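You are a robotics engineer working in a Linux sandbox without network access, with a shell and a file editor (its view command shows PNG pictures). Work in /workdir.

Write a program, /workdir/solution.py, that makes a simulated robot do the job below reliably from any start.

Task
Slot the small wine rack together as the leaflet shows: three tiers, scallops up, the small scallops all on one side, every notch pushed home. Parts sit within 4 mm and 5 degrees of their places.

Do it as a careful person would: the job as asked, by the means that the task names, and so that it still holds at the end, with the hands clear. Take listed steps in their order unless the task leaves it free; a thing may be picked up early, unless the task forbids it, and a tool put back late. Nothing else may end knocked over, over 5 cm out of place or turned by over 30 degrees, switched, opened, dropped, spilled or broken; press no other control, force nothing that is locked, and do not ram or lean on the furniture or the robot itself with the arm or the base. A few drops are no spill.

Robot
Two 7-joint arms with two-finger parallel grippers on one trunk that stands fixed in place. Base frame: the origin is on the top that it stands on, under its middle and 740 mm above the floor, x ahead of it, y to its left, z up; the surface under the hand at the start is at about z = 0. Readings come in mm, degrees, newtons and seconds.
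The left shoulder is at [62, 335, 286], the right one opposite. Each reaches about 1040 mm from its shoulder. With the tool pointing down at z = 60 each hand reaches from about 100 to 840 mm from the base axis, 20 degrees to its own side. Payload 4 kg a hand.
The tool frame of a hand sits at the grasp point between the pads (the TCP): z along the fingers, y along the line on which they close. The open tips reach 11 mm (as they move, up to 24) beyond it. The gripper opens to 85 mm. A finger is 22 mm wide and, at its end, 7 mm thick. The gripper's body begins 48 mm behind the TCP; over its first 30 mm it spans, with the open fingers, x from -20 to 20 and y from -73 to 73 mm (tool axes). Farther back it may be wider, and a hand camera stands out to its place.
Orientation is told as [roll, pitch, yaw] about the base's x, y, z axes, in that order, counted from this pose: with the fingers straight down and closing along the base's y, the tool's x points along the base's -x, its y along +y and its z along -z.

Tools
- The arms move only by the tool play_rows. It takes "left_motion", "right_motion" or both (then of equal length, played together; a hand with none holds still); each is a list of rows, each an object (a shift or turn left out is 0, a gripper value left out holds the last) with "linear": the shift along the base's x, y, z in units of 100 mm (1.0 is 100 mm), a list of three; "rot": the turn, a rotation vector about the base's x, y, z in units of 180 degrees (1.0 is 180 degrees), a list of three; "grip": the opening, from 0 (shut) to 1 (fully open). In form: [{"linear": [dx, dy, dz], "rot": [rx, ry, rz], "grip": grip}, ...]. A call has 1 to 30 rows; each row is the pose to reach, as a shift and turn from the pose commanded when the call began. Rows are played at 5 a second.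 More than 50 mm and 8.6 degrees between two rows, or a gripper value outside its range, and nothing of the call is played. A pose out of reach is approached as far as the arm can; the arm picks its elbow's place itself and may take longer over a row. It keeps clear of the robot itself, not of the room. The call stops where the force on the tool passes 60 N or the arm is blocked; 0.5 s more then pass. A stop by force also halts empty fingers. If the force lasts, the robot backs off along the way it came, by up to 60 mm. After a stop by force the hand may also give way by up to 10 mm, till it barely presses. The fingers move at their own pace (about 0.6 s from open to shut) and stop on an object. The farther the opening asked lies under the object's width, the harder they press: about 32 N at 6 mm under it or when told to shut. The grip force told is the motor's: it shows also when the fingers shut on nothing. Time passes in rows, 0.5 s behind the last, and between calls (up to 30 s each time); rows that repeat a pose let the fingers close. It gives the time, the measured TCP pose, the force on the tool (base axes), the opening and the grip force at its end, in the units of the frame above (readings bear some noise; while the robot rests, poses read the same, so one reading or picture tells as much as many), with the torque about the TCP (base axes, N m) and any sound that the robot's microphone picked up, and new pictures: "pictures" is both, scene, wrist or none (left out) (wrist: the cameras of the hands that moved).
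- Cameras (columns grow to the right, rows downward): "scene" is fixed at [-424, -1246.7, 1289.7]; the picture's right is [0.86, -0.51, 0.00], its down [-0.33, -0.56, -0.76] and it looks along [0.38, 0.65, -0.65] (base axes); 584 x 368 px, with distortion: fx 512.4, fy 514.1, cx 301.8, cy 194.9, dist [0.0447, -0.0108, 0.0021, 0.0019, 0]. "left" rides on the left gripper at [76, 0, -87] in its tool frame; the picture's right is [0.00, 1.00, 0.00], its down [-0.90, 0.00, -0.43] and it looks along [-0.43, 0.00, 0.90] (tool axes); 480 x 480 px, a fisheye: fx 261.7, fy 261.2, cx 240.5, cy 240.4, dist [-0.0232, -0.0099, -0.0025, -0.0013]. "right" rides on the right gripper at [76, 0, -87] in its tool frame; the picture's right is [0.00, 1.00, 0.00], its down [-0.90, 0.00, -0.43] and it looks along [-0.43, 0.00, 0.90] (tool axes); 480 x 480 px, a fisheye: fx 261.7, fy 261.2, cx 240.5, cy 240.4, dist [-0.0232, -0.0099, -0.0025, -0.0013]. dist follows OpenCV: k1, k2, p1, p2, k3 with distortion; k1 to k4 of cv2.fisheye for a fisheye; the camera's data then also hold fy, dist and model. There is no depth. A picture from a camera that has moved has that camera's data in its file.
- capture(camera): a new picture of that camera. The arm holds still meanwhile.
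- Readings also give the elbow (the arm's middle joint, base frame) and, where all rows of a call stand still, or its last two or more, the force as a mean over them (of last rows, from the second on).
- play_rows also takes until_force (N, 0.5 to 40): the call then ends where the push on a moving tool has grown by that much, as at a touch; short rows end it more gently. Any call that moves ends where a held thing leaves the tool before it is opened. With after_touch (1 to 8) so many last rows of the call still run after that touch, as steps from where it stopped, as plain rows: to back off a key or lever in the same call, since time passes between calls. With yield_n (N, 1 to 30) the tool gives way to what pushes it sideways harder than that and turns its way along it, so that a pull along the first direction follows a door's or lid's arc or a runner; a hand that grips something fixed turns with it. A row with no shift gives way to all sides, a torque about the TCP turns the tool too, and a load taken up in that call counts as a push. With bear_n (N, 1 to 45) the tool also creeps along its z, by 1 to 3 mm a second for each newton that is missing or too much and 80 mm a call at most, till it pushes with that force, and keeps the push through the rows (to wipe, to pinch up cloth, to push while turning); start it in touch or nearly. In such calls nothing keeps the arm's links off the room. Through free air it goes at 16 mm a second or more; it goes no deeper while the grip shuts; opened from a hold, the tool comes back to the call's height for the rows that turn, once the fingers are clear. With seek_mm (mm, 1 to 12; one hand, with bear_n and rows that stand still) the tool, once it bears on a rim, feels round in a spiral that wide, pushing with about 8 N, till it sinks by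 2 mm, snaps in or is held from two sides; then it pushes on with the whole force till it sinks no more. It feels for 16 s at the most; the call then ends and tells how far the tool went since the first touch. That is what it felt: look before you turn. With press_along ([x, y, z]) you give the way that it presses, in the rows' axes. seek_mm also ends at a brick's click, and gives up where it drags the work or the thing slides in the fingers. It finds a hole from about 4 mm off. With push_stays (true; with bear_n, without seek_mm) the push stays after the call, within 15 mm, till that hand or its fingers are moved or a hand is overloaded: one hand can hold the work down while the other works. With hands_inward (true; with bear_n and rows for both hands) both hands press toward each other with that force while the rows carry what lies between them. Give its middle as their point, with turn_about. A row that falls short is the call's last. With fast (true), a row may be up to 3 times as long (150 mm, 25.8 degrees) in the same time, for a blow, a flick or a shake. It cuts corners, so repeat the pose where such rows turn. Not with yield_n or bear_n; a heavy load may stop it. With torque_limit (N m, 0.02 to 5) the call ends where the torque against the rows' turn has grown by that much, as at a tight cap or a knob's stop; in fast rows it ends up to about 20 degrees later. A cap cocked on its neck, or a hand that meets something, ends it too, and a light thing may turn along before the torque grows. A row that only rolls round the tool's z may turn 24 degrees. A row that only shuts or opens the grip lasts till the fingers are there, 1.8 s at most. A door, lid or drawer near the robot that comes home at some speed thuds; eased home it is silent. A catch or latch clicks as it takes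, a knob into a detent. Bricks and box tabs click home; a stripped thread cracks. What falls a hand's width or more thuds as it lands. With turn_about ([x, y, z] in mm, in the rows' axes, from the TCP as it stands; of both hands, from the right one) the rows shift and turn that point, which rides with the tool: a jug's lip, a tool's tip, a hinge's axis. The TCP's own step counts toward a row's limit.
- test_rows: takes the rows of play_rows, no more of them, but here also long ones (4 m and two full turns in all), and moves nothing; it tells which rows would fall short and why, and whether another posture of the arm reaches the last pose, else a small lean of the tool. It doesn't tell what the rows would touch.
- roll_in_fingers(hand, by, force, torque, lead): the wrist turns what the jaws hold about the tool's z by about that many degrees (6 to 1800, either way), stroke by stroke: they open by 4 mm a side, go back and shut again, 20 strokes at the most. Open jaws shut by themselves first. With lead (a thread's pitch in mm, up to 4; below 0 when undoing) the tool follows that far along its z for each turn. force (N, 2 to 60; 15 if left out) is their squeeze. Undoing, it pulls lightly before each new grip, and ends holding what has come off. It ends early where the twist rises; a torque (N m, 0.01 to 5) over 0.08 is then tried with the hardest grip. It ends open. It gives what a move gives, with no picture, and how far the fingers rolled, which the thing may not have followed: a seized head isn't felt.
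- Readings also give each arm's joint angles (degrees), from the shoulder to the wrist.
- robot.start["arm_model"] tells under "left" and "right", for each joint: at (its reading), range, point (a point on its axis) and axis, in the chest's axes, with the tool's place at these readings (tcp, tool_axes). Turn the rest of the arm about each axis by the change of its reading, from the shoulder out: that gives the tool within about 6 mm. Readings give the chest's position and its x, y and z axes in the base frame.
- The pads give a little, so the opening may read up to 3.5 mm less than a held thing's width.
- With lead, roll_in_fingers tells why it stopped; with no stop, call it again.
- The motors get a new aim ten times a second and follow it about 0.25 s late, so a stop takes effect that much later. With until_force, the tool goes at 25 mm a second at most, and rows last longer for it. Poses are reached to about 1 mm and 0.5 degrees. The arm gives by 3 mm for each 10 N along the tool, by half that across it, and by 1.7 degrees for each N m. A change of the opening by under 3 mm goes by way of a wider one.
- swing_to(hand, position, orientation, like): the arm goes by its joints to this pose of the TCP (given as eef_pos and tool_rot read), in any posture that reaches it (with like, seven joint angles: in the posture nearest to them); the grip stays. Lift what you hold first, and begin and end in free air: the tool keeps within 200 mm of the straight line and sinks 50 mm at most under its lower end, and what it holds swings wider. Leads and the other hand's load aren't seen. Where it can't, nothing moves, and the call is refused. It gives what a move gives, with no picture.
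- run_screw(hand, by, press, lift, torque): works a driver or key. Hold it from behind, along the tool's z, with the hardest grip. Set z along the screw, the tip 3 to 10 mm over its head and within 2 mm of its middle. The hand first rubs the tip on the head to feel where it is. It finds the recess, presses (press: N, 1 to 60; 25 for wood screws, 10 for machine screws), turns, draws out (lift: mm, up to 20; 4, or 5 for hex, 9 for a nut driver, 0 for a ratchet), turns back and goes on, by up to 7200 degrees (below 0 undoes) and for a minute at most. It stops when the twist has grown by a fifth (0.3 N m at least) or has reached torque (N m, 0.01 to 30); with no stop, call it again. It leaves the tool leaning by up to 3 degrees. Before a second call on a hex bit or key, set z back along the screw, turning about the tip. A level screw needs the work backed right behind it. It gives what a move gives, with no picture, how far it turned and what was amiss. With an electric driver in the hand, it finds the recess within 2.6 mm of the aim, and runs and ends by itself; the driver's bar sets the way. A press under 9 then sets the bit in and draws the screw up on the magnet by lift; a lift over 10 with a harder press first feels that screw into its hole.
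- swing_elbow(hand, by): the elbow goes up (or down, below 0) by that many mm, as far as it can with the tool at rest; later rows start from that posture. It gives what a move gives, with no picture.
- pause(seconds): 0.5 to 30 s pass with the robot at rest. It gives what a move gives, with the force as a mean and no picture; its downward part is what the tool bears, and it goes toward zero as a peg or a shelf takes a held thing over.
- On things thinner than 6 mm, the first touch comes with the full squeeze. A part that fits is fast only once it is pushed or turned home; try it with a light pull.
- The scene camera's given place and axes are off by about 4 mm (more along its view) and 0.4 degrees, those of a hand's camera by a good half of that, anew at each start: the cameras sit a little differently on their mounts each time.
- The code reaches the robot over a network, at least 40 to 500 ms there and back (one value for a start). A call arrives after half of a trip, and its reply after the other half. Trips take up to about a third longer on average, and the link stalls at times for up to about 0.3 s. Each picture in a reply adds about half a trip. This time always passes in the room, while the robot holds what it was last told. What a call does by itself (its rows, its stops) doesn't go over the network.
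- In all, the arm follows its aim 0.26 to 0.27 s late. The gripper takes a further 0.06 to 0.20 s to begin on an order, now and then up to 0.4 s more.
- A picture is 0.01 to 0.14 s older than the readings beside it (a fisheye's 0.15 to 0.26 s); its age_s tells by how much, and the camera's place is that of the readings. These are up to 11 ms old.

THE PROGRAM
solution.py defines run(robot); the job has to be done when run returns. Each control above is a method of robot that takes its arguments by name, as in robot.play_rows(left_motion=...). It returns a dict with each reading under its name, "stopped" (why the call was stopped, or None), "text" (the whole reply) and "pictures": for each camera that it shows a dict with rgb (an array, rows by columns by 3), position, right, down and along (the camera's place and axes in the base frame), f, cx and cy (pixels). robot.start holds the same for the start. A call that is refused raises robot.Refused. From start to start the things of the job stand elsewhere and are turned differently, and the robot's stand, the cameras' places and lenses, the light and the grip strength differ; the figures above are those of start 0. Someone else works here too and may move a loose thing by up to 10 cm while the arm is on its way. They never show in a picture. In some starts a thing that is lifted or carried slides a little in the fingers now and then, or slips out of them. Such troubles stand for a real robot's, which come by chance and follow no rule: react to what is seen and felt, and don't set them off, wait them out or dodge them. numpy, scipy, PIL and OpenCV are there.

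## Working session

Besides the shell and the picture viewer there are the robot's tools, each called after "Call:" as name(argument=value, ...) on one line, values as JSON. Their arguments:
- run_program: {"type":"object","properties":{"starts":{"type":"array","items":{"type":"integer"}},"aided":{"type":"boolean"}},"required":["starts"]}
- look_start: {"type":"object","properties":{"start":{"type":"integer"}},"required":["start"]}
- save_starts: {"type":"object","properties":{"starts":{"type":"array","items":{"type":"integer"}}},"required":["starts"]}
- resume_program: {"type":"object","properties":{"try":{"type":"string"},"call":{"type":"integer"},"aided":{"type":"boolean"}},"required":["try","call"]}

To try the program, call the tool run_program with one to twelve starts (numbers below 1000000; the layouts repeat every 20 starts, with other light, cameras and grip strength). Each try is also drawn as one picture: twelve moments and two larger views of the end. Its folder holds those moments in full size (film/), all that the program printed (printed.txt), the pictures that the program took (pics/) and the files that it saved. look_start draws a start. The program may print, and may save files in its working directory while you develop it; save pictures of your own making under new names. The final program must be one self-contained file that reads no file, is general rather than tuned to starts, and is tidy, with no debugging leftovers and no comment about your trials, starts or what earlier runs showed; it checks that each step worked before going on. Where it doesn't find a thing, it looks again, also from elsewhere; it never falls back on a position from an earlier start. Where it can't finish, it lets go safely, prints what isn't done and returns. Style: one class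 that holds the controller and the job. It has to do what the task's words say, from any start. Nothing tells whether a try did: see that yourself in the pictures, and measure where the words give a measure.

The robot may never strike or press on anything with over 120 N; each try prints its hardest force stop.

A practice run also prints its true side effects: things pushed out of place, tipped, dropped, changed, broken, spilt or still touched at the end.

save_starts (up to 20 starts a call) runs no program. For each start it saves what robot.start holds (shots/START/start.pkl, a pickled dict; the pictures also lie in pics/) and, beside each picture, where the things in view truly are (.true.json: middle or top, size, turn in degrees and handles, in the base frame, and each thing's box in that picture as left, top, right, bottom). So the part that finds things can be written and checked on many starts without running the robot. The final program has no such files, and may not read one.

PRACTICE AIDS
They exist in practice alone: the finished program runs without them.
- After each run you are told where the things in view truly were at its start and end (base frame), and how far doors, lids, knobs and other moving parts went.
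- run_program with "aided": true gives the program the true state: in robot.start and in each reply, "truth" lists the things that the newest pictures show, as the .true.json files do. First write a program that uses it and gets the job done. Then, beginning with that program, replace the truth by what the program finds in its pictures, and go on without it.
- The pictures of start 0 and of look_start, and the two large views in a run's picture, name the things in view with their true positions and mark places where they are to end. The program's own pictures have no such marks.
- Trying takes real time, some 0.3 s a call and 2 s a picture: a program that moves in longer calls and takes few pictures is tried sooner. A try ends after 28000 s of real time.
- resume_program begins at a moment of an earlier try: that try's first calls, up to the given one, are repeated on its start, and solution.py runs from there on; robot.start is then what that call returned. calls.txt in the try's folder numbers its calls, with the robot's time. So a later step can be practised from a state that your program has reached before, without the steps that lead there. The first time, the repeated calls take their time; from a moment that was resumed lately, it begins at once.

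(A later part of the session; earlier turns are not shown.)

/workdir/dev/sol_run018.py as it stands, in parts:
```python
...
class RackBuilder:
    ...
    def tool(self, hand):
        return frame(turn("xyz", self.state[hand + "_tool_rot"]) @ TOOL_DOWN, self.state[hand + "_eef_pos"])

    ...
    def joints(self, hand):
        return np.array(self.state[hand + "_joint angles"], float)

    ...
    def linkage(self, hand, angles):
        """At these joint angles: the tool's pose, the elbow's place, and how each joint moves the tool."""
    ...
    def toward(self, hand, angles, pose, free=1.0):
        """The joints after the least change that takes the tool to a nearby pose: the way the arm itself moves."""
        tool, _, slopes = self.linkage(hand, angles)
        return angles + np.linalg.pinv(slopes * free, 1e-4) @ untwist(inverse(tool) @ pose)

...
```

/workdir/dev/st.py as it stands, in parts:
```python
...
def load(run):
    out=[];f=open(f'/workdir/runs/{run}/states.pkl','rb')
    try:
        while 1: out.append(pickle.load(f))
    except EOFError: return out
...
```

Call:
run_program(starts=[55,56,57,58,59,60,61,62,63,64,65,66])

```text
start 55: the program ran to its end; ended at 453 s after 204 calls; force stops 0; side effects: none; picture: runs/018_start55/film.png
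truly, at the start (base frame, mm): low foot middle [220.0, 43.0, 17.0], turned -104.0 degrees; low foot middle [358.0, -139.0, 17.0], turned 153.0 degrees; neck rail middle [270.0, 185.0, 22.0], turned 0.0 degrees; bottle rail middle [361.0, 499.0, 22.0], turned -176.0 degrees; tall side middle [333.0, -249.0, 51.0], turned -11.0 degrees; tall side middle [256.0, -324.0, 51.0], turned 3.0 degrees; neck rail middle [273.0, 259.0, 22.0], turned 162.0 degrees; bottle rail middle [270.0, 335.0, 22.0], turned 0.0 degrees; tall side middle [303.0, -383.0, 51.0], turned 3.0 degrees; tall side middle [256.0, -443.0, 51.0], turned -5.0 degrees; neck rail middle [280.0, 385.0, 22.0], turned -4.0 degrees; bottle rail middle [245.0, 442.0, 22.0], turned 4.0 degrees; leaflet middle [569.0, 0.0, 133.0], turned -90.0 degrees
truly, at the end (base frame, mm): low foot middle [311.0, 102.0, 17.0], turned -180.0 degrees; low foot middle [311.0, -121.0, 17.0], turned -180.0 degrees; neck rail middle [233.0, -9.0, 34.0], turned -90.0 degrees; bottle rail middle [390.0, -9.0, 136.0], turned 90.0 degrees; tall side middle [312.0, 103.0, 85.0], turned 0.0 degrees; tall side middle [312.0, 103.0, 187.0], turned 0.0 degrees; neck rail middle [234.0, -9.0, 136.0], turned 90.0 degrees; bottle rail middle [389.0, -9.0, 34.0], turned -90.0 degrees; tall side middle [312.0, -121.0, 85.0], turned 0.0 degrees; tall side middle [312.0, -121.0, 187.0], turned 0.0 degrees; neck rail middle [234.0, -8.0, 238.0], turned -90.0 degrees; bottle rail middle [390.0, -9.0, 238.0], turned -90.0 degrees; hanging loop middle [310.0, -720.0, 27.0], turned -90.0 degrees; brass crown middle [330.0, -800.0, 12.0], turned -90.0 degrees
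The rack is complete.

start 56: the program ran to its end; ended at 470 s after 217 calls; force stops 0; side effects: none; picture: runs/018_start56/film.png
truly, at the start (base frame, mm): low foot middle [281.0, 304.0, 17.0], turned -12.0 degrees; low foot middle [259.0, 142.0, 17.0], turned 176.0 degrees; neck rail middle [255.0, 392.0, 22.0], turned -1.0 degrees; bottle rail middle [320.0, 435.0, 22.0], turned 0.0 degrees; tall side middle [201.0, 75.0, 51.0], turned 5.0 degrees; tall side middle [181.0, -112.0, 51.0], turned -2.0 degrees; neck rail middle [315.0, 480.0, 22.0], turned -5.0 degrees; bottle rail middle [340.0, 579.0, 22.0], turned -5.0 degrees; tall side middle [251.0, -53.0, 51.0], turned 11.0 degrees; tall side middle [308.0, -192.0, 51.0], turned 17.0 degrees; neck rail middle [334.0, 717.0, 22.0], turned 8.0 degrees; bottle rail middle [336.0, 638.0, 22.0], turned 1.0 degrees; leaflet middle [585.0, 225.0, 133.0], turned -93.0 degrees
truly, at the end (base frame, mm): low foot middle [433.0, 251.0, 17.0], turned 90.0 degrees; low foot middle [209.0, 250.0, 17.0], turned 90.0 degrees; neck rail middle [321.0, 328.0, 34.0], turned 0.0 degrees; bottle rail middle [321.0, 172.0, 34.0], turned 0.0 degrees; tall side middle [433.0, 250.0, 85.0], turned -90.0 degrees; tall side middle [433.0, 250.0, 187.0], turned -90.0 degrees; neck rail middle [321.0, 328.0, 136.0], turned 0.0 degrees; bottle rail middle [322.0, 172.0, 136.0], turned 0.0 degrees; tall side middle [209.0, 251.0, 85.0], turned 90.0 degrees; tall side middle [209.0, 251.0, 187.0], turned 90.0 degrees; neck rail middle [321.0, 329.0, 238.0], turned 0.0 degrees; bottle rail middle [322.0, 172.0, 238.0], turned -1.0 degrees; hanging loop middle [360.0, -520.0, 27.0], turned -90.0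 degrees; brass crown middle [380.0, -600.0, 12.0], turned -90.0 degrees; candle sleeve middle [288.0, -587.0, 29.0], turned -90.0 degrees; brass column middle [380.0, -690.0, 41.0], turned -90.0 degrees
The rack is complete.

start 57: the program ran to its end; ended at 666 s after 271 calls; force stops 0; side effects: none; picture: runs/018_start57/film.png
truly, at the start (base frame, mm): low foot middle [381.0, 78.0, 17.0], turned -166.0 degrees; low foot middle [315.0, -163.0, 17.0], turned 2.0 degrees; neck rail middle [333.0, -9.0, 22.0], turned 11.0 degrees; bottle rail middle [222.0, 182.0, 22.0], turned -5.0 degrees; tall side middle [306.0, -237.0, 51.0], turned 0.0 degrees; tall side middle [281.0, -285.0, 51.0], turned -4.0 degrees; neck rail middle [372.0, 321.0, 22.0], turned 9.0 degrees; bottle rail middle [238.0, 502.0, 22.0], turned 9.0 degrees; tall side middle [369.0, -334.0, 51.0], turned 3.0 degrees; tall side middle [224.0, -420.0, 51.0], turned -13.0 degrees; neck rail middle [330.0, 387.0, 22.0], turned -5.0 degrees; bottle rail middle [264.0, 438.0, 22.0], turned 0.0 degrees; leaflet middle [619.0, 0.0, 133.0], turned -90.0 degrees
truly, at the end (base frame, mm): low foot middle [198.0, 1.0, 17.0], turned -89.0 degrees; low foot middle [422.0, 0.0, 17.0], turned 91.0 degrees; neck rail middle [309.0, 78.0, 238.0], turned 0.0 degrees; bottle rail middle [312.0, -78.0, 34.0], turned 0.0 degrees; tall side middle [199.0, 0.0, 187.0], turned 91.0 degrees; tall side middle [423.0, 0.0, 85.0], turned -89.0 degrees; neck rail middle [309.0, 78.0, 34.0], turned 0.0 degrees; bottle rail middle [312.0, -78.0, 238.0], turned 0.0 degrees; tall side middle [199.0, 0.0, 85.0], turned 91.0 degrees; tall side middle [423.0, 0.0, 187.0], turned -89.0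 degrees; neck rail middle [309.0, 78.0, 136.0], turned 0.0 degrees; bottle rail middle [312.0, -78.0, 136.0], turned 0.0 degrees; hanging loop middle [360.0, -720.0, 27.0], turned -90.0 degrees; brass crown middle [380.0, -800.0, 12.0], turned -90.0 degrees; candle sleeve middle [288.0, -787.0, 29.0], turned -90.0 degrees; candle sleeve middle [222.0, -754.0, 29.0], turned -90.0 degrees
The rack is complete.

start 58: the program ran to its end; ended at 569 s after 254 calls; force stops 0; side effects: none; picture: runs/018_start58/film.png
truly, at the start (base frame, mm): low foot middle [377.0, -188.0, 17.0], turned -100.0 degrees; low foot middle [146.0, -128.0, 17.0], turned -127.0 degrees; neck rail middle [217.0, 8.0, 22.0], turned 8.0 degrees; bottle rail middle [217.0, 98.0, 22.0], turned 1.0 degrees; tall side middle [345.0, -385.0, 51.0], turned -8.0 degrees; tall side middle [234.0, -472.0, 51.0], turned 0.0 degrees; neck rail middle [324.0, 155.0, 22.0], turned -5.0 degrees; bottle rail middle [336.0, 331.0, 22.0], turned 180.0 degrees; tall side middle [270.0, -514.0, 51.0], turned 0.0 degrees; tall side middle [219.0, -582.0, 51.0], turned 14.0 degrees; neck rail middle [286.0, 399.0, 22.0], turned 178.0 degrees; bottle rail middle [99.0, 217.0, 22.0], turned -2.0 degrees; leaflet middle [548.0, -120.0, 133.0], turned -92.0 degrees
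truly, at the end (base frame, mm): low foot middle [314.0, -47.0, 17.0], turned 0.0 degrees; low foot middle [311.0, -271.0, 17.0], turned -180.0 degrees; neck rail middle [234.0, -159.0, 34.0], turned 89.0 degrees; bottle rail middle [390.0, -160.0, 34.0], turned 89.0 degrees; tall side middle [314.0, -47.0, 85.0], turned 0.0 degrees; tall side middle [312.0, -272.0, 187.0], turned 0.0 degrees; neck rail middle [235.0, -159.0, 136.0], turned -91.0 degrees; bottle rail middle [391.0, -160.0, 136.0], turned 89.0 degrees; tall side middle [314.0, -47.0, 187.0], turned 0.0 degrees; tall side middle [311.0, -272.0, 85.0], turned 0.0 degrees; neck rail middle [235.0, -159.0, 238.0], turned 89.0 degrees; bottle rail middle [391.0, -160.0, 238.0], turned -91.0 degrees
The rack is complete.

start 59: the program ran to its end; ended at 518 s after 217 calls; force stops 0; side effects: none; picture: runs/018_start59/film.png
truly, at the start (base frame, mm): low foot middle [315.0, 200.0, 17.0], turned 4.0 degrees; low foot middle [350.0, 30.0, 17.0], turned -143.0 degrees; neck rail middle [318.0, 318.0, 22.0], turned 173.0 degrees; bottle rail middle [207.0, 593.0, 22.0], turned 6.0 degrees; tall side middle [295.0, -111.0, 51.0], turned -6.0 degrees; tall side middle [422.0, -198.0, 51.0], turned -12.0 degrees; neck rail middle [290.0, 380.0, 22.0], turned -3.0 degrees; bottle rail middle [280.0, 439.0, 22.0], turned -2.0 degrees; tall side middle [331.0, -279.0, 51.0], turned -6.0 degrees; tall side middle [350.0, -352.0, 51.0], turned 9.0 degrees; neck rail middle [426.0, 492.0, 22.0], turned -4.0 degrees; bottle rail middle [348.0, 543.0, 22.0], turned 0.0 degrees; leaflet middle [564.0, 61.0, 133.0], turned -92.0 degrees
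truly, at the end (base frame, mm): low foot middle [411.0, 100.0, 17.0], turned 90.0 degrees; low foot middle [187.0, 99.0, 17.0], turned -90.0 degrees; neck rail middle [299.0, 178.0, 34.0], turned 180.0 degrees; bottle rail middle [300.0, 22.0, 238.0], turned 0.0 degrees; tall side middle [411.0, 100.0, 85.0], turned -90.0 degrees; tall side middle [187.0, 100.0, 85.0], turned -90.0 degrees; neck rail middle [300.0, 178.0, 136.0], turned 0.0 degrees; bottle rail middle [299.0, 22.0, 34.0], turned 0.0 degrees; tall side middle [187.0, 100.0, 187.0], turned 90.0 degrees; tall side middle [412.0, 100.0, 187.0], turned 90.0 degrees; neck rail middle [299.0, 178.0, 238.0], turned 0.0 degrees; bottle rail middle [299.0, 22.0, 136.0], turned 0.0 degrees; hanging loop middle [360.0, -620.0, 27.0], turned -90.0 degrees; brass crown middle [380.0, -700.0, 12.0], turned -90.0 degrees; candle sleeve middle [288.0, -687.0, 29.0], turned -90.0 degrees; candle sleeve middle [222.0, -654.0, 29.0], turned -90.0 degrees
The rack is complete.

start 60: the program ran to its end; ended at 433 s after 207 calls; force stops 0; side effects: none; picture: runs/018_start60/film.png
truly, at the start (base frame, mm): low foot middle [270.0, 131.0, 17.0], turned -26.0 degrees; low foot middle [162.0, -197.0, 17.0], turned 14.0 degrees; neck rail middle [234.0, -40.0, 22.0], turned 29.0 degrees; bottle rail middle [383.0, 451.0, 22.0], turned 10.0 degrees; tall side middle [368.0, -307.0, 51.0], turned -1.0 degrees; tall side middle [342.0, -346.0, 51.0], turned 1.0 degrees; neck rail middle [265.0, 225.0, 22.0], turned 175.0 degrees; bottle rail middle [260.0, 273.0, 22.0], turned 0.0 degrees; tall side middle [325.0, -417.0, 51.0], turned -12.0 degrees; tall side middle [236.0, -515.0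, 51.0], turned -1.0 degrees; neck rail middle [382.0, 326.0, 22.0], turned -2.0 degrees; bottle rail middle [372.0, 373.0, 22.0], turned 4.0 degrees; leaflet middle [527.0, 19.0, 133.0], turned -87.0 degrees
truly, at the end (base frame, mm): low foot middle [302.0, 51.0, 17.0], turned 0.0 degrees; low foot middle [301.0, -173.0, 17.0], turned 0.0 degrees; neck rail middle [224.0, -61.0, 34.0], turned 90.0 degrees; bottle rail middle [381.0, -62.0, 238.0], turned -90.0 degrees; tall side middle [302.0, -173.0, 187.0], turned 0.0 degrees; tall side middle [303.0, 51.0, 187.0], turned 0.0 degrees; neck rail middle [224.0, -61.0, 136.0], turned 90.0 degrees; bottle rail middle [380.0, -62.0, 34.0], turned 90.0 degrees; tall side middle [302.0, 51.0, 85.0], turned 0.0 degrees; tall side middle [302.0, -173.0, 85.0], turned 0.0 degrees; neck rail middle [224.0, -61.0, 238.0], turned -90.0 degrees; bottle rail middle [380.0, -62.0, 136.0], turned -90.0 degrees; hanging loop middle [310.0, -770.0, 27.0], turned -90.0 degrees
The rack is complete.

start 61: the program ran to its end; ended at 714 s after 318 calls; force stops 0; side effects: none; picture: runs/018_start61/film.png
truly, at the start (base frame, mm): low foot middle [358.0, 195.0, 17.0], turned -7.0 degrees; low foot middle [330.0, 29.0, 17.0], turned 30.0 degrees; neck rail middle [329.0, 274.0, 22.0], turned -11.0 degrees; bottle rail middle [320.0, 335.0, 22.0], turned 0.0 degrees; tall side middle [275.0, -162.0, 51.0], turned 1.0 degrees; tall side middle [302.0, -215.0, 51.0], turned 4.0 degrees; neck rail middle [248.0, 387.0, 22.0], turned -4.0 degrees; bottle rail middle [303.0, 432.0, 22.0], turned 0.0 degrees; tall side middle [353.0, -265.0, 51.0], turned -3.0 degrees; tall side middle [408.0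, -372.0, 51.0], turned -2.0 degrees; neck rail middle [389.0, 490.0, 22.0], turned 6.0 degrees; bottle rail middle [380.0, 604.0, 22.0], turned -176.0 degrees; leaflet middle [589.0, 162.0, 133.0], turned -87.0 degrees
truly, at the end (base frame, mm): low foot middle [424.0, 58.0, 17.0], turned -90.0 degrees; low foot middle [200.0, 58.0, 17.0], turned 90.0 degrees; neck rail middle [311.0, 136.0, 34.0], turned 0.0 degrees; bottle rail middle [312.0, -20.0, 34.0], turned 0.0 degrees; tall side middle [200.0, 58.0, 85.0], turned 90.0 degrees; tall side middle [424.0, 58.0, 187.0], turned 90.0 degrees; neck rail middle [312.0, 136.0, 136.0], turned 0.0 degrees; bottle rail middle [312.0, -20.0, 136.0], turned 0.0 degrees; tall side middle [424.0, 58.0, 85.0], turned 90.0 degrees; tall side middle [200.0, 59.0, 187.0], turned 90.0 degrees; neck rail middle [311.0, 137.0, 238.0], turned 0.0 degrees; bottle rail middle [312.0, -20.0, 238.0], turned 180.0 degrees; hanging loop middle [360.0, -620.0, 27.0], turned -90.0 degrees; brass crown middle [380.0, -700.0, 12.0], turned -90.0 degrees; candle sleeve middle [288.0, -687.0, 29.0], turned -90.0 degrees; candle sleeve middle [222.0, -654.0, 29.0], turned -90.0 degrees
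The rack is complete.

start 62: the program ran to its end; ended at 1063 s after 379 calls; force stops 0; side effects: none; picture: runs/018_start62/film.png
truly, at the start (base frame, mm): low foot middle [280.0, -20.0, 17.0], turned 140.0 degrees; low foot middle [284.0, -167.0, 17.0], turned -19.0 degrees; neck rail middle [239.0, 122.0, 22.0], turned -8.0 degrees; bottle rail middle [352.0, 183.0, 22.0], turned 0.0 degrees; tall side middle [343.0, -283.0, 51.0], turned 13.0 degrees; tall side middle [292.0, -364.0, 51.0], turned -4.0 degrees; neck rail middle [315.0, 241.0, 22.0], turned 1.0 degrees; bottle rail middle [326.0, 282.0, 22.0], turned 0.0 degrees; tall side middle [258.0, -417.0, 51.0], turned -3.0 degrees; tall side middle [382.0, -498.0, 51.0], turned -10.0 degrees; neck rail middle [321.0, 340.0, 22.0], turned 9.0 degrees; bottle rail middle [424.0, 415.0, 22.0], turned 0.0 degrees; leaflet middle [580.0, -111.0, 133.0], turned -95.0 degrees
truly, at the end (base frame, mm): low foot middle [422.0, -59.0, 17.0], turned 90.0 degrees; low foot middle [198.0, -58.0, 17.0], turned -90.0 degrees; neck rail middle [310.0, 20.0, 34.0], turned 0.0 degrees; bottle rail middle [310.0, -136.0, 34.0], turned 0.0 degrees; tall side middle [198.0, -58.0, 85.0], turned 90.0 degrees; tall side middle [422.0, -59.0, 85.0], turned 90.0 degrees; neck rail middle [310.0, 19.0, 238.0], turned 0.0 degrees; bottle rail middle [311.0, -138.0, 238.0], turned 0.0 degrees; tall side middle [423.0, -60.0, 187.0], turned -90.0 degrees; tall side middle [198.0, -59.0, 187.0], turned 90.0 degrees; neck rail middle [310.0, 19.0, 136.0], turned 0.0 degrees; bottle rail middle [311.0, -137.0, 136.0], turned 0.0 degrees; hanging loop middle [360.0, -770.0, 27.0], turned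 -90.0 degrees
The rack is complete.

start 63: the program ran to its end; ended at 447 s after 228 calls; force stops 0; side effects: none; picture: runs/018_start63/film.png
truly, at the start (base frame, mm): low foot middle [306.0, 240.0, 17.0], turned -165.0 degrees; low foot middle [281.0, 56.0, 17.0], turned 18.0 degrees; neck rail middle [357.0, 611.0, 22.0], turned -5.0 degrees; bottle rail middle [320.0, 335.0, 22.0], turned 0.0 degrees; tall side middle [227.0, -113.0, 51.0], turned 2.0 degrees; tall side middle [375.0, -173.0, 51.0], turned -5.0 degrees; neck rail middle [298.0, 383.0, 22.0], turned 5.0 degrees; bottle rail middle [330.0, 433.0, 22.0], turned 2.0 degrees; tall side middle [304.0, -261.0, 51.0], turned -1.0 degrees; tall side middle [430.0, -358.0, 51.0], turned -15.0 degrees; neck rail middle [336.0, 485.0, 22.0], turned -5.0 degrees; bottle rail middle [378.0, 549.0, 22.0], turned 4.0 degrees; leaflet middle [619.0, 100.0, 133.0], turned -90.0 degrees
truly, at the end (base frame, mm): low foot middle [198.0, 82.0, 17.0], turned -90.0 degrees; low foot middle [422.0, 79.0, 17.0], turned 90.0 degrees; neck rail middle [311.0, 158.0, 238.0], turned -1.0 degrees; bottle rail middle [310.0, 3.0, 34.0], turned -1.0 degrees; tall side middle [422.0, 79.0, 85.0], turned 90.0 degrees; tall side middle [198.0, 82.0, 85.0], turned -90.0 degrees; neck rail middle [310.0, 159.0, 34.0], turned -1.0 degrees; bottle rail middle [310.0, 2.0, 136.0], turned -1.0 degrees; tall side middle [423.0, 79.0, 187.0], turned -90.0 degrees; tall side middle [199.0, 81.0, 187.0], turned 90.0 degrees; neck rail middle [311.0, 158.0, 136.0], turned -1.0 degrees; bottle rail middle [310.0, 2.0, 238.0], turned -1.0 degrees; hanging loop middle [360.0, -620.0, 27.0], turned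 -90.0 degrees; brass crown middle [380.0, -700.0, 12.0], turned -90.0 degrees; candle sleeve middle [288.0, -687.0, 29.0], turned -90.0 degrees; candle sleeve middle [222.0, -654.0, 29.0], turned -90.0 degrees
The rack is complete.

start 64: the program ran to its end; ended at 545 s after 232 calls; force stops 0; side effects: none; picture: runs/018_start64/film.png
truly, at the start (base frame, mm): low foot middle [346.0, 60.0, 17.0], turned 177.0 degrees; low foot middle [350.0, -9.0, 17.0], turned 7.0 degrees; neck rail middle [320.0, 285.0, 22.0], turned 0.0 degrees; bottle rail middle [318.0, 330.0, 22.0], turned -2.0 degrees; tall side middle [262.0, -106.0, 51.0], turned -12.0 degrees; tall side middle [230.0, -190.0, 51.0], turned 17.0 degrees; neck rail middle [291.0, 407.0, 22.0], turned -2.0 degrees; bottle rail middle [290.0, 165.0, 22.0], turned 177.0 degrees; tall side middle [334.0, -268.0, 51.0], turned -4.0 degrees; tall side middle [245.0, -359.0, 51.0], turned 2.0 degrees; neck rail middle [360.0, 501.0, 22.0], turned -172.0 degrees; bottle rail middle [292.0, 619.0, 22.0], turned -10.0 degrees; leaflet middle [589.0, 24.0, 133.0], turned -84.0 degrees
truly, at the end (base frame, mm): low foot middle [198.0, 99.0, 17.0], turned 90.0 degrees; low foot middle [422.0, 100.0, 17.0], turned 90.0 degrees; neck rail middle [309.0, 177.0, 34.0], turned 0.0 degrees; bottle rail middle [310.0, 21.0, 34.0], turned 0.0 degrees; tall side middle [422.0, 99.0, 85.0], turned -90.0 degrees; tall side middle [198.0, 99.0, 85.0], turned 90.0 degrees; neck rail middle [310.0, 177.0, 136.0], turned 0.0 degrees; bottle rail middle [310.0, 21.0, 136.0], turned 0.0 degrees; tall side middle [198.0, 99.0, 187.0], turned 90.0 degrees; tall side middle [422.0, 99.0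, 187.0], turned -90.0 degrees; neck rail middle [310.0, 177.0, 238.0], turned -180.0 degrees; bottle rail middle [309.0, 20.0, 238.0], turned 0.0 degrees; hanging loop middle [360.0, -620.0, 27.0], turned -90.0 degrees; brass crown middle [380.0, -700.0, 12.0], turned -90.0 degrees; candle sleeve middle [288.0, -687.0, 29.0], turned -90.0 degrees; candle sleeve middle [222.0, -654.0, 29.0], turned -90.0 degrees
The rack is complete.

start 65: the program ran to its end; ended at 506 s after 239 calls; force stops 0; side effects: none; picture: runs/018_start65/film.png
truly, at the start (base frame, mm): low foot middle [323.0, 180.0, 17.0], turned 178.0 degrees; low foot middle [376.0, 99.0, 17.0], turned -1.0 degrees; neck rail middle [273.0, 257.0, 22.0], turned 17.0 degrees; bottle rail middle [320.0, 335.0, 22.0], turned 0.0 degrees; tall side middle [326.0, -28.0, 51.0], turned 20.0 degrees; tall side middle [277.0, -119.0, 51.0], turned -13.0 degrees; neck rail middle [298.0, 380.0, 22.0], turned -4.0 degrees; bottle rail middle [335.0, 429.0, 22.0], turned 2.0 degrees; tall side middle [272.0, -239.0, 51.0], turned 26.0 degrees; tall side middle [301.0, -369.0, 51.0], turned -28.0 degrees; neck rail middle [409.0, 473.0, 22.0], turned 1.0 degrees; bottle rail middle [286.0, 557.0, 22.0], turned -167.0 degrees; leaflet middle [601.0, 193.0, 133.0], turned -91.0 degrees
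truly, at the end (base frame, mm): low foot middle [203.0, 102.0, 17.0], turned 106.0 degrees; low foot middle [420.0, 159.0, 17.0], turned -74.0 degrees; neck rail middle [291.0, 206.0, 34.0], turned 15.0 degrees; bottle rail middle [333.0, 55.0, 34.0], turned 15.0 degrees; tall side middle [420.0, 159.0, 85.0], turned 105.0 degrees; tall side middle [203.0, 102.0, 85.0], turned -75.0 degrees; neck rail middle [291.0, 205.0, 136.0], turned 15.0 degrees; bottle rail middle [333.0, 55.0, 238.0], turned 15.0 degrees; tall side middle [420.0, 159.0, 187.0], turned 105.0 degrees; tall side middle [204.0, 102.0, 187.0], turned 105.0 degrees; neck rail middle [292.0, 205.0, 238.0], turned 15.0 degrees; bottle rail middle [333.0, 55.0, 136.0], turned -165.0 degrees; hanging loop middle [360.0, -620.0, 27.0], turned -90.0 degrees; brass crown middle [380.0, -700.0, 12.0], turned -90.0 degrees; candle sleeve middle [288.0, -687.0, 29.0], turned -90.0 degrees; candle sleeve middle [222.0, -654.0, 29.0], turned -90.0 degrees
The rack is complete.

start 66: the program ran to its end; ended at 436 s after 231 calls; force stops 0; side effects: none; picture: runs/018_start66/film.png
truly, at the start (base frame, mm): low foot middle [245.0, -138.0, 17.0], turned 176.0 degrees; low foot middle [244.0, -249.0, 17.0], turned -9.0 degrees; neck rail middle [284.0, 27.0, 22.0], turned -3.0 degrees; bottle rail middle [359.0, 74.0, 22.0], turned 1.0 degrees; tall side middle [221.0, -386.0, 51.0], turned 0.0 degrees; tall side middle [356.0, -476.0, 51.0], turned -1.0 degrees; neck rail middle [313.0, 122.0, 22.0], turned 0.0 degrees; bottle rail middle [376.0, 179.0, 22.0], turned -7.0 degrees; tall side middle [326.0, -524.0, 51.0], turned -2.0 degrees; tall side middle [292.0, -594.0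, 51.0], turned 4.0 degrees; neck rail middle [334.0, 238.0, 22.0], turned 2.0 degrees; bottle rail middle [349.0, 354.0, 22.0], turned 169.0 degrees; leaflet middle [583.0, -261.0, 133.0], turned -91.0 degrees
truly, at the end (base frame, mm): low foot middle [411.0, -139.0, 17.0], turned 89.0 degrees; low foot middle [187.0, -138.0, 17.0], turned -91.0 degrees; neck rail middle [300.0, -60.0, 34.0], turned 0.0 degrees; bottle rail middle [299.0, -216.0, 34.0], turned 0.0 degrees; tall side middle [412.0, -138.0, 85.0], turned 89.0 degrees; tall side middle [188.0, -138.0, 85.0], turned 89.0 degrees; neck rail middle [301.0, -60.0, 136.0], turned 0.0 degrees; bottle rail middle [299.0, -216.0, 136.0], turned 0.0 degrees; tall side middle [188.0, -137.0, 187.0], turned 89.0 degrees; tall side middle [412.0, -139.0, 187.0], turned 89.0 degrees; neck rail middle [301.0, -60.0, 238.0], turned 0.0 degrees; bottle rail middle [299.0, -216.0, 238.0], turned 180.0 degrees; leaflet middle [583.0, -261.0, 133.0], turned -91.0 degrees
The rack is complete.
```

```bash
cd /workdir/dev && python ev.py 018; cmp ../solution.py sol_run018.py && echo same
```

```text
55 S12 | pick?(137.1 bottle left 0.81 230) | u | u | pick?(357.9 neck left 0.81 271) | S12 | done 453.4 0
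56 u | S12 | park | u | u | u | S12 | done 469.7 0
57 u | S12 | park | park | slide(108.3 side right: [-2.7  2.3  1.9]) | STOP(134.8 foot left 156.4 stopped in row 11 (left hand): the held thing left the to) | ASTRAY 156.4 left [51.3 33.  21.1  0.2 -0.4 27.2] [28.9, 48.2, -34.2, 92.5, 33.7, 50.1, 40 | PUTBACK 156.4 False [389.6 -49.5  59.1] | u | S12 | u | STOP(191.4 foot left 225.1 stopped in row 8 (left hand): the held thing left the too) | ASTRAY 225.1 left [50.5 36.5 21.3  0.1  0.  27.5] [37.9, 44.2, -18.3, 93.6, 18.2, 45.0, 53 | PUTBACK 225.1 False [386.1 -49.4  58.5] | S12 | slide(482.5 side right: [-0.2 -3.5  0.3]) | slide(587.0 bottle left: [-2.1 -9.1  3.9]) | S12 | done 665.4 0
58 u | S12 | width 0.0 | u | S12 | park | u | RIGHT 124.1 [-0.4 -0.5 -0.  -0.7  0.   0. ] 0.61 w 15.0 [ 47.6  59.1 -29.6  58.8  32.1  66 | RIGHT 129.5 [ 0.1 -0.1 -0.   0.1 -0.2  0.1] 0.71 w 15.0 [  9.3  29.6  -7.6 105.5  11.8  47 | RIGHT 131.4 [ 0.   0.1  0.  -0.6  0.3 -0.1] 0.62 w 15.0 [  9.6  34.3  -7.  107.7  12.8  40 | u | S12 | u | u | u | S12 | done 568.8 0
59 u | u | S12 | slide(78.7 foot left: [ 0.1 -4.4 -0.2]) | STOP(357.9 neck left 376.1 stopped in row 10 (left hand): the held thing left the to) | ASTRAY 376.1 left [  44.3 -117.    66.6    0.1    0.5    1.7] [17.4, 0.5, 10.7, 116.5, 0.1 | PUTBACK 376.1 False [346.1 294.8 254.3] | S12 | u | S12 | done 518.2 0
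60 u | FALLEN bottle [371.6 373.5  21.8] [0. 0. 1.] 0.76 | FALLEN neck [382.2 326.2  21.8] [-0.  0.  1.] 0.76 | S12 | S12 | done 432.8 0
61 u | S12 | u | STOP(160.4 side left 177.1 stopped in row 9 (left hand): the held thing left the too) | ASTRAY 177.1 left [107.   70.7   4.    0.1   0.   43.5] [29.1, 34.0, -37.0, 89.2, 22.0, 64 | PUTBACK 177.1 False [352.8 -47.7 193. ] | u | FALLEN side [316.4 -98.8   9. ] [0. 1. 0.] 0.87 | S12 | park | park | u | RIGHT 272.1 [-0.2  3.1  1.1  3.8  0.1  0. ] 0.52 w 15.3 [-14.1  34.  -49.3 112.3  24.1  42 | u | FALLEN side [ 437.9 -182.5    9. ] [ 0. -1.  0.] 0.83 | S12 | park | RIGHT 356.3 [-0.5 -9.4  2.1 -3.5  0.5  2.1] 0.73 w 15.1 [-13.2  37.9  -7.3  97.3 -32.   53 | RIGHT 360.2 [ 0.1 -3.5  0.1 -1.8 -0.1  0.5] 0.74 w 15.1 [ 24.3  21.4   1.  103.9  -0.4  54 | RIGHT 363.3 [ 1.9  0.  -2.9  0.  -1.1 -0.6] 0.69 w 15.1 [53.4 53.5 12.1 79.5 25.4 90.3 34. | u | S12 | u | slide(450.3 side right: [  0.7 -27.3   0.5]) | u | u | u | S12 | done 713.7 0
62 S12 | STOP(32.3 foot left 57.1 stopped in row 1 (left hand): the held thing left the tool) | ASTRAY 57.1 left [-42.  142.   19.9   0.1  -0.  -50.1] [49.3, 35.7, -11.8, 111.4, 12.4, 34 | PUTBACK 57.1 False [280.  -19.2  59.1] | S12 | STOP(120.2 foot left 135.4 stopped in row 14 (left hand): the held thing left the to) | PUTBACK 135.4 False [198.1 -59.   80.6] | u | S12 | u | pick?(459.4 neck left 0.81 236) | STOP(459.4 neck left 476.9 stopped in row 7 (left hand): the held thing left the too) | ASTRAY 476.9 left [   5.5 -211.6  155.1   -0.2    0.2   -0.2] [20.3, 7.8, -0.6, 128.8, 0.0 | PUTBACK 476.9 False [315.9 230.8 164.7] | FALLEN neck [316.  247.1   9. ] [ 0. -1.  0.] 0.86 | S12 | park | u | RIGHT 541.1 [ 0.3 -1.9  1.2 -2.7  0.1  1. ] 0.59 w 14.2 [ 63.3  40.9 -16.3 102.2  16.   19 | FALLEN neck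 [439.3 213.3   9. ] [-0. -1.  0.] 0.88 | S12 | park | STOP(581.8 neck left 604.2 stopped in row 19 (left hand): the arm was blocked (upper) | ASTRAY 604.2 left [ 8.   1.  -8.3  4.  -3.  -2.3] [-33.0, 43.9, -30.3, 91.8, -20.9, 52.6,  | FALLEN neck [439.2 213.5   9. ] [-0. -1.  0.] 0.88 | S12 | park | u | STOP(629.6 neck left 653.2 stopped in row 18 (left hand): the arm was blocked (upper) | ASTRAY 653.2 left [-4.7  7.8 -7.7  7.9 -5.9 -9.4] [-34.7, 41.7, -31.9, 97.1, -19.0, 45.5,  | u | FALLEN neck [439.  213.2   9. ] [-0. -1.  0.] 0.88 | S12 | park | u | STOP(681.1 neck left 704.9 stopped in row 18 (left hand): the arm was blocked (upper) | ASTRAY 704.9 left [-3.7  8.3 -6.5  7.1 -5.5 -8.4] [-34.4, 42.1, -31.6, 96.7, -19.4, 46.3,  | FALLEN neck [439.7 213.7   9. ] [-0. -1. -0.] 0.84 | S12 | park | u | STOP(730.3 neck left 754.2 stopped in row 18 (left hand): the arm was blocked (upper) | ASTRAY 754.2 left [-4.7  8.2 -7.2  7.9 -6.  -9.5] [-34.8, 41.7, -32.0, 97.3, -18.9, 45.2,  | u | FALLEN neck [439.4 213.5   9. ] [0. 1. 0.] 0.88 | S12 | park | u | STOP(781.9 neck left 803.8 stopped in row 18 (left hand): the arm was blocked (upper) | ASTRAY 803.8 left [-4.6  9.3 -5.6  6.7 -5.8 -7.9] [-36.1, 43.2, -34.8, 96.3, -15.7, 46.0,  | FALLEN neck [439.3 213.3   9. ] [-0. -1.  0.] 0.88 | S12 | park | u | STOP(828.9 neck left 852.2 stopped in row 18 (left hand): the arm was blocked (upper) | ASTRAY 852.2 left [ 0.1  9.1 -8.4  6.9 -5.6 -7.9] [-34.6, 41.8, -32.2, 96.4, -18.8, 46.8,  | u | FALLEN neck [439.3 213.3   9. ] [ 0. -1. -0.] 0.8 | S12 | park | u | STOP(879.9 neck left 905.5 stopped in row 4 (left hand): the arm was blocked (upper ) | ASTRAY 905.5 left [ 37.1  -2.8 -39.7   0.1  -0.6   1. ] [-29.3, 50.2, -24.9, 87.8, -24.0,  | RIGHT 914.4 [-0.2 -7.4  1.7 -1.2 -0.5 -2.5] 0.63 w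 14.8 [-28.3  54.1 -26.1  89.9 -24.1  49 | RIGHT 918.5 [-0.6 -2.5 -1.1 -0.3  0.6 -1.3] 0.77 w 14.8 [-20.   32.4  -7.   97.5   4.8  50 | RIGHT 921.4 [-1.  -0.6 -3.  -1.7  1.3 -0. ] 0.74 w 14.8 [ 28.   50.8  23.2 100.8  37.8  52 | S12 | slide(997.7 neck left: [-0.4 -5.1  0.7]) | u | S12 | done 1063.0 0
63 u | u | S12 | S12 | done 447.1 0
64 u | S12 | park | STOP(329.4 side right 346.9 stopped in row 10 (right hand): the held thing left the t) | ASTRAY 346.9 right [-182.8   66.1    5.4   -0.4    0.2   46.3] [62.1, 2.5, 12.2, 106.5, -0 | PUTBACK 346.9 False [263.5 -84.1 294.6] | u | S12 | S12 | done 544.8 0
65 u | S12 | u | u | u | S12 | done 505.5 0
66 u | u | S12 | u | u | S12 | done 436.1 0
same
```

```bash
cd /workdir/dev && grep -v "fill\|flip?\|lying?\|  slot\|  seat\|  calib\|  down\|  bear\|misfit" ../runs/018_start62/debug.txt | cut -c1-420 | awk '/MOVE 459/,/MOVE 681/'; python - <<'E'
import pickle
L=pickle.load(open('/workdir/runs/018_start62/log.pkl','rb'))
for i,(n,kw,c) in enumerate(L):
    if c.get('stopped') and 'blocked' in c['stopped']: print(i,c['time'],c['left_elbow'],c['left_eef_pos'],c['left_tool_rot'],c['left_ft_force'],c['stopped'][:300])
E
```

```text
MOVE 459.4 neck left [314.7 241. ] -> [310.7  19.1 216. ] 0 slot hold [ 0.   0.  33.2] 0 0 6.4
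  pick 466.6 [ 0.5 -0.2  0.  -0.   0.  -0. ] 0.81 surprise 236
  STOP 476.9 stopped in row 7 (left hand): the held thing left the tool; the commanded pose is now the measured one
  ASTRAY 476.9 left [   5.5 -211.6  155.1   -0.2    0.2   -0.2] [20.3, 7.8, -0.6, 128.8, 0.0, 43.1, -21.2]
  PUTBACK 476.9 False [315.9 230.8 164.7]
FALLEN neck [316.  247.1   9. ] [ 0. -1.  0.] 0.86
survey 504.0 12 [('b', 326, 286), ('n', 316, 225)] 0.83
MOVE 504.0 neck right [315.8 225.3] -> [440.  189.2   9. ] 180 PARK hold [128.8  19.5  -8.1] 20 20 18.3
  UNWIND 524.2 right [-15.2  13.2  12.7  87.1  -3.   80.   28.3] [-2.1 14.  30.  87.6 -7.1 80.4 32.8] 0.5
  UNWOUND 526.2 right [-3.9 13.7 27.5 87.6 -6.4 80.3 32. ] None
  pick 532.4 [-0.1  0.  -0.5  0.   0.1  0. ] 0.78 surprise 0
  RIGHT 541.1 [ 0.3 -1.9  1.2 -2.7  0.1  1. ] 0.59 w 14.2 [ 63.3  40.9 -16.3 102.2  16.   19.4   1.3]
  SET [ 0.5 -0.8  2.6 -3.1 -0.1  0.5] [0.1, -0.2, 0.0] stopped in row 15 (right hand): the force on the tool changed by as much as was asked; the commanded pose now lies on the row's line, as far along as the tool got
FALLEN neck [439.3 213.3   9. ] [-0. -1.  0.] 0.88
survey 581.8 12 [('b', 326, 286), ('n', 439, 192)] 0.83
MOVE 581.8 neck left [439.3 191.5] -> [380. 471.   0.] 180 PARK hold [-128.8   18.6   57.1] 40 50 15.0
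  UNWIND 598.2 left [ 0.9  9.5 14.2 91.8 -2.2 79.4 13.3] [ 0.9  9.5 14.2 91.8 -2.2 79.4 13.3] 0.85
  STOP 604.2 stopped in row 19 (left hand): the arm was blocked (upper arm on something outside); the commanded pose is now the measured one
  ASTRAY 604.2 left [ 8.   1.  -8.3  4.  -3.  -2.3] [-33.0, 43.9, -30.3, 91.8, -20.9, 52.6, 109.3]
FALLEN neck [439.2 213.5   9. ] [-0. -1.  0.] 0.88
survey 629.6 12 [('b', 326, 286), ('n', 439, 192)] 0.83
MOVE 629.6 neck left [439.3 191.7] -> [380. 471.   0.] 180 PARK hold [-128.8   18.6   57.1] 40 50 18.0
  UNWIND 646.1 left [-8.3  9.3  3.6 92.  -0.6 78.7 11.8] [ 1.3  9.3 15.  92.2 -2.4 78.8 13.8] 0.8
  UNWOUND 647.6 left [ 0.9  9.2 14.5 92.3 -2.4 78.8 13.8] None
  STOP 653.2 stopped in row 18 (left hand): the arm was blocked (upper arm on something outside); the commanded pose is now the measured one
  ASTRAY 653.2 left [-4.7  7.8 -7.7  7.9 -5.9 -9.4] [-34.7, 41.7, -31.9, 97.1, -19.0, 45.5, 101.4]
  UNWIND 657.2 right [ 13.   17.   51.7  87.6 -13.5  82.1  39.4] [-13.4  13.6  15.   86.7  -3.6  80.5  28.6] 0.66
  UNWOUND 660.1 right [-13.6  13.6  14.7  86.6  -3.5  80.6  28.5] None
FALLEN neck [439.  213.2   9. ] [-0. -1.  0.] 0.88
survey 681.1 12 [('b', 326, 286), ('n', 439, 191)] 0.82
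MOVE 681.1 neck left [439.1 191.4] -> [380. 471.   0.] 180 PARK hold [-128.8   18.6   57.1] 40 50 21.0
241 604.2 [297.5, 491.5, 589.0] [567.1, 271.0, 151.5] [-2.2, 37.0, 93.0] [-0.3, -0.2, 0.4] stopped in row 19 (left hand): the arm was blocked (upper arm on something outside); the commanded pose is now the measured one
253 653.2 [285.0, 493.3, 600.7] [560.3, 280.5, 142.9] [-0.7, 34.1, 101.9] [0.4, -1.0, -0.8] stopped in row 18 (left hand): the arm was blocked (upper arm on something outside); the commanded pose is now the measured one
266 704.9 [286.2, 494.8, 599.2] [559.5, 278.7, 142.6] [-0.7, 34.5, 100.7] [1.0, 0.8, 0.1] stopped in row 18 (left hand): the arm was blocked (upper arm on something outside); the commanded pose is now the measured one
278 754.2 [285.8, 492.1, 601.8] [560.2, 280.5, 142.5] [-0.7, 34.0, 102.1] [0.5, 0.4, -0.2] stopped in row 18 (left hand): the arm was blocked (upper arm on something outside); the commanded pose is now the measured one
291 803.8 [287.8, 503.2, 594.3] [559.0, 279.0, 141.4] [-0.7, 34.2, 100.0] [-1.6, 2.2, -4.0] stopped in row 18 (left hand): the arm was blocked (upper arm on something outside); the commanded pose is now the measured one
303 852.2 [284.7, 494.9, 601.8] [559.0, 277.2, 146.5] [-0.9, 34.4, 100.0] [-0.3, 0.7, 0.4] stopped in row 18 (left hand): the arm was blocked (upper arm on something outside); the commanded pose is now the measured one
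317 905.5 [336.3, 493.2, 558.9] [571.1, 268.1, 109.4] [-0.9, 39.4, 88.7] [-0.2, 0.2, -1.0] stopped in row 4 (left hand): the arm was blocked (upper arm on something outside); the commanded pose is now the measured one
```

View /workdir/runs/018_start62/film.png

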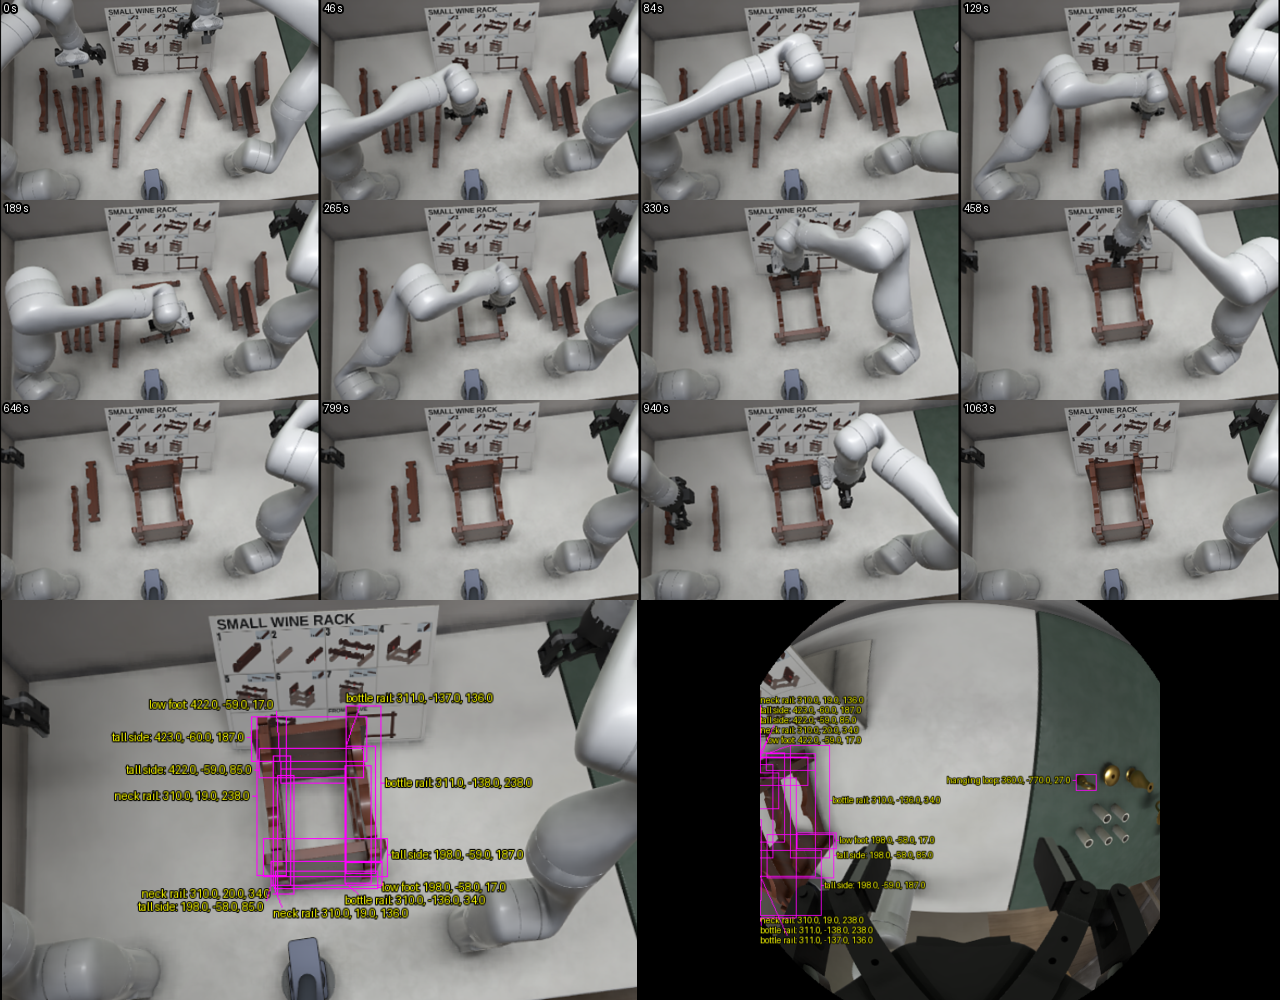

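```bash
cd /workdir/dev && export OMP_NUM_THREADS=1; cp sol_run018.py new.py; cat > t31.py <<'E'
import sys,st,numpy as np
from scipy.spatial.transform import Rotation
np.set_printoptions(precision=0,suppress=True,linewidth=200,legacy='1.25')
run=sys.argv[1];d=[d for d in st.load(run) if d[0]=='plan'][0]
ns,B,_=st.at(run,d,'new.py',lambda *a:None);L=B.robot.L;print('left',B.table_left)
for i in map(int,sys.argv[2:]):
    n,kw,c=L[i];j=i-1
    while 'left_eef_pos' not in L[j][2]: j-=1
    B.state=L[j][2];h='left';q=B.joints(h);T=B.tool(h);print('call',i,n,'from',T[:3,3],q,B.state['left_elbow'])
    for r in kw.get('left_motion',[]):
        P=ns['frame'](Rotation.from_rotvec(np.array(r['rot'])*np.pi).as_matrix()@T[:3,:3],T[:3,3]+100*np.array(r['linear']))
        for _ in range(2): q=B.toward(h,q,P)
        print('   ',P[:3,3],round(ns['lean_of'](P)),q,B.linkage(h,q)[1])
    print('  real',c['left_eef_pos'],c['left_joint angles'],c['left_elbow'])
E
python t31.py 018_start62 241 316 317; python - <<'E'
import pickle
L=pickle.load(open('/workdir/runs/018_start62/log.pkl','rb'));print(L[241][2]['text'][:1500])
E
```

```text
left 550.9676168434466
call 241 play_rows from [430. 401. 331.] [ 1. 10. 14. 92. -2. 79. 13.] [132.1, 336.5, 699.0]
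    [430. 401. 331.] 0 [ 1. 10. 14. 92. -2. 79. 13.] [131. 335. 701.]
    [443. 389. 321.] 0 [ 2. 11. 14. 91. -2. 78. 12.] [143. 333. 698.]
    [460. 373. 284.] 0 [ 4. 15. 13. 94. -3. 72.  9.] [167. 329. 693.]
    [477. 357. 246.] 0 [ 5. 18. 12. 96. -4. 66.  8.] [194. 324. 684.]
    [494. 341. 208.] 0 [ 6. 23. 11. 97. -5. 61.  6.] [224. 317. 673.]
    [504. 331. 185.] 3 [  6.  24.   9. 100.  -5.  54.  11.] [231. 318. 670.]
    [510. 326. 173.] 6 [  4.  24.   7. 104.  -6.  47.  19.] [230. 323. 671.]
    [515. 321. 161.] 9 [  1.  24.   3. 106.  -7.  42.  27.] [231. 332. 670.]
    [521. 316. 150.] 12 [ -3.  25.  -1. 109.  -9.  37.  37.] [235. 345. 668.]
    [526. 311. 143.] 15 [ -8.  26.  -6. 110. -12.  33.  48.] [239. 362. 665.]
    [532. 306. 141.] 18 [-15.  27. -12. 110. -15.  32.  58.] [242. 383. 661.]
    [537. 301. 141.] 21 [-21.  29. -18. 109. -17.  32.  69.] [246. 407. 656.]
    [542. 296. 141.] 25 [-26.  31. -23. 108. -19.  33.  78.] [252. 432. 646.]
    [548. 291. 141.] 28 [-31.  35. -28. 105. -19.  36.  86.] [260. 457. 634.]
    [553. 286. 141.] 31 [-34.  38. -31. 102. -18.  40.  93.] [271. 480. 618.]
    [559. 281. 141.] 34 [-36.  42. -34.  97. -17.  45.  99.] [284. 500. 599.]
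    [564. 276. 141.] 37 [-36.  47. -36.  92. -16.  51. 104.] [301. 515. 577.]
    [567. 273. 141.] 39 [-36.  49. -36.  88. -14.  55. 106.] [312. 522. 563.]
    [568. 272. 141.] 40 [-36.  50. -37.  87. -14.  57. 107.] [315. 524. 558.]
    [568. 272. 141.] 40 [-36.  50. -37.  87. -14.  57. 107.] [315. 524. 558.]
    [568. 272. 141.] 40 [-36.  50. -37.  87. -14.  57. 107.] [315. 524. 558.]
  real [567.1, 271.0, 151.5] [-33.0, 43.9, -30.3, 91.8, -20.9, 52.6, 109.3] [297.5, 491.5, 589.0]
call 316 play_rows from [431. 400. 331.] [ 0.  9. 14. 92. -2. 79. 14.] [129.8, 334.8, 700.5]
    [431. 400. 331.] 0 [ 1.  9. 14. 92. -2. 79. 13.] [130. 335. 701.]
    [436. 396. 331.] 2 [ 1.  9. 13. 92. -2. 77. 16.] [126. 335. 701.]
    [447. 386. 315.] 5 [ 1.  8. 12. 96. -4. 71. 22.] [123. 335. 702.]
    [457. 376. 292.] 8 [ -0.   9.  11. 100.  -6.  64.  30.] [126. 336. 701.]
    [467. 367. 269.] 11 [ -2.  10.  10. 104.  -9.  58.  39.] [133. 338. 700.]
    [478. 357. 246.] 14 [ -4.  12.   8. 107. -14.  52.  49.] [145. 341. 698.]
    [488. 347. 223.] 17 [ -7.  14.   6. 110. -19.  47.  61.] [162. 347. 694.]
    [498. 337. 200.] 20 [-10.  17.   3. 111. -25.  43.  74.] [183. 358. 687.]
    [509. 328. 177.] 23 [-15.  22.  -1. 112. -31.  41.  87.] [208. 375. 677.]
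    [519. 318. 154.] 26 [-19.  27.  -6. 111. -35.  40.  98.] [235. 396. 663.]
    [529. 308. 140.] 29 [-22.  31.  -9. 108. -37.  41. 107.] [258. 416. 647.]
    [539. 299. 140.] 32 [-24.  34. -11. 104. -36.  46. 112.] [274. 431. 634.]
    [550. 289. 140.] 35 [-25.  38. -13.  99. -35.  51. 116.] [292. 444. 618.]
    [560. 279. 140.] 38 [-25.  42. -15.  93. -33.  57. 119.] [312. 455. 599.]
    [566. 274. 140.] 39 [-25.  45. -16.  89. -32.  61. 121.] [325. 460. 586.]
    [568. 272. 140.] 40 [-25.  46. -16.  87. -32.  62. 121.] [329. 461. 581.]
    [568. 272. 140.] 40 [-25.  46. -16.  87. -32.  62. 121.] [329. 461. 581.]
    [568. 272. 140.] 40 [-25.  46. -16.  87. -32.  62. 121.] [329. 461. 581.]
  real [567.7, 271.7, 139.8] [-32.0, 48.1, -28.5, 87.1, -21.7, 58.6, 113.4] [322.0, 500.3, 571.7]
call 317 play_rows from [568. 272. 140.] [-32.  48. -28.  87. -22.  59. 113.] [322.0, 500.3, 571.7]
    [568. 272. 127.] 40 [-32.  49. -28.  87. -22.  57. 114.] [326. 503. 562.]
    [568. 271. 101.] 40 [-32.  52. -28.  88. -21.  54. 116.] [337. 508. 548.]
    [568. 271.  76.] 40 [-32.  55. -28.  89. -21.  52. 117.] [347. 514. 532.]
    [568. 271.  60.] 40 [-31.  56. -28.  89. -21.  50. 118.] [354. 517. 522.]
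    [568. 271.  55.] 40 [-31.  57. -28.  89. -21.  50. 119.] [356. 518. 519.]
  real [571.1, 268.1, 109.4] [-29.3, 50.2, -24.9, 87.8, -24.0, 55.8, 117.8] [336.3, 493.2, 558.9]
time: 604.2
left_eef_pos: [567.1, 271.0, 151.5]
left_tool_rot: [-2.2, 37.0, 93.0]
left_ft_force: [-0.3, -0.2, 0.4]
left_moment: [0.0, -0.01, 0.04]
left_grip_width: 23.0
left_gripper_force: 0.0
left_joint angles: [-33.0, 43.9, -30.3, 91.8, -20.9, 52.6, 109.3]
left_elbow: [297.5, 491.5, 589.0]
right_eef_pos: [431.3, -499.1, 330.6]
right_tool_rot: [0.1, 0.0, 179.7]
right_ft_force: [-0.5, -0.9, 0.7]
right_moment: [0.02, 0.0, 0.01]
right_grip_width: 85.3
right_gripper_force: 0.1
right_joint angles: [0.1, 14.3, 32.5, 87.5, -7.7, 80.4, 32.5]
right_elbow: [166.5, -338.1, 695.3]
left joints allow a turn about the tool's z of: [130.0, -320.0]
the left upper arm leant on something, up to 66 N
chest position: [-0.1, 0.1, 285.8]
chest axes: [[1.0, 0.0, 0.0], [0.0, 1.0, 0.0], [0.0, 0.0, 1.0]]
hardest press of base, trunk or arm so far: 62 N
stops so far: 1
stopped in row 19 (left hand): the arm was blocked (upper arm on something outside); the commanded pose is now the measured one
```

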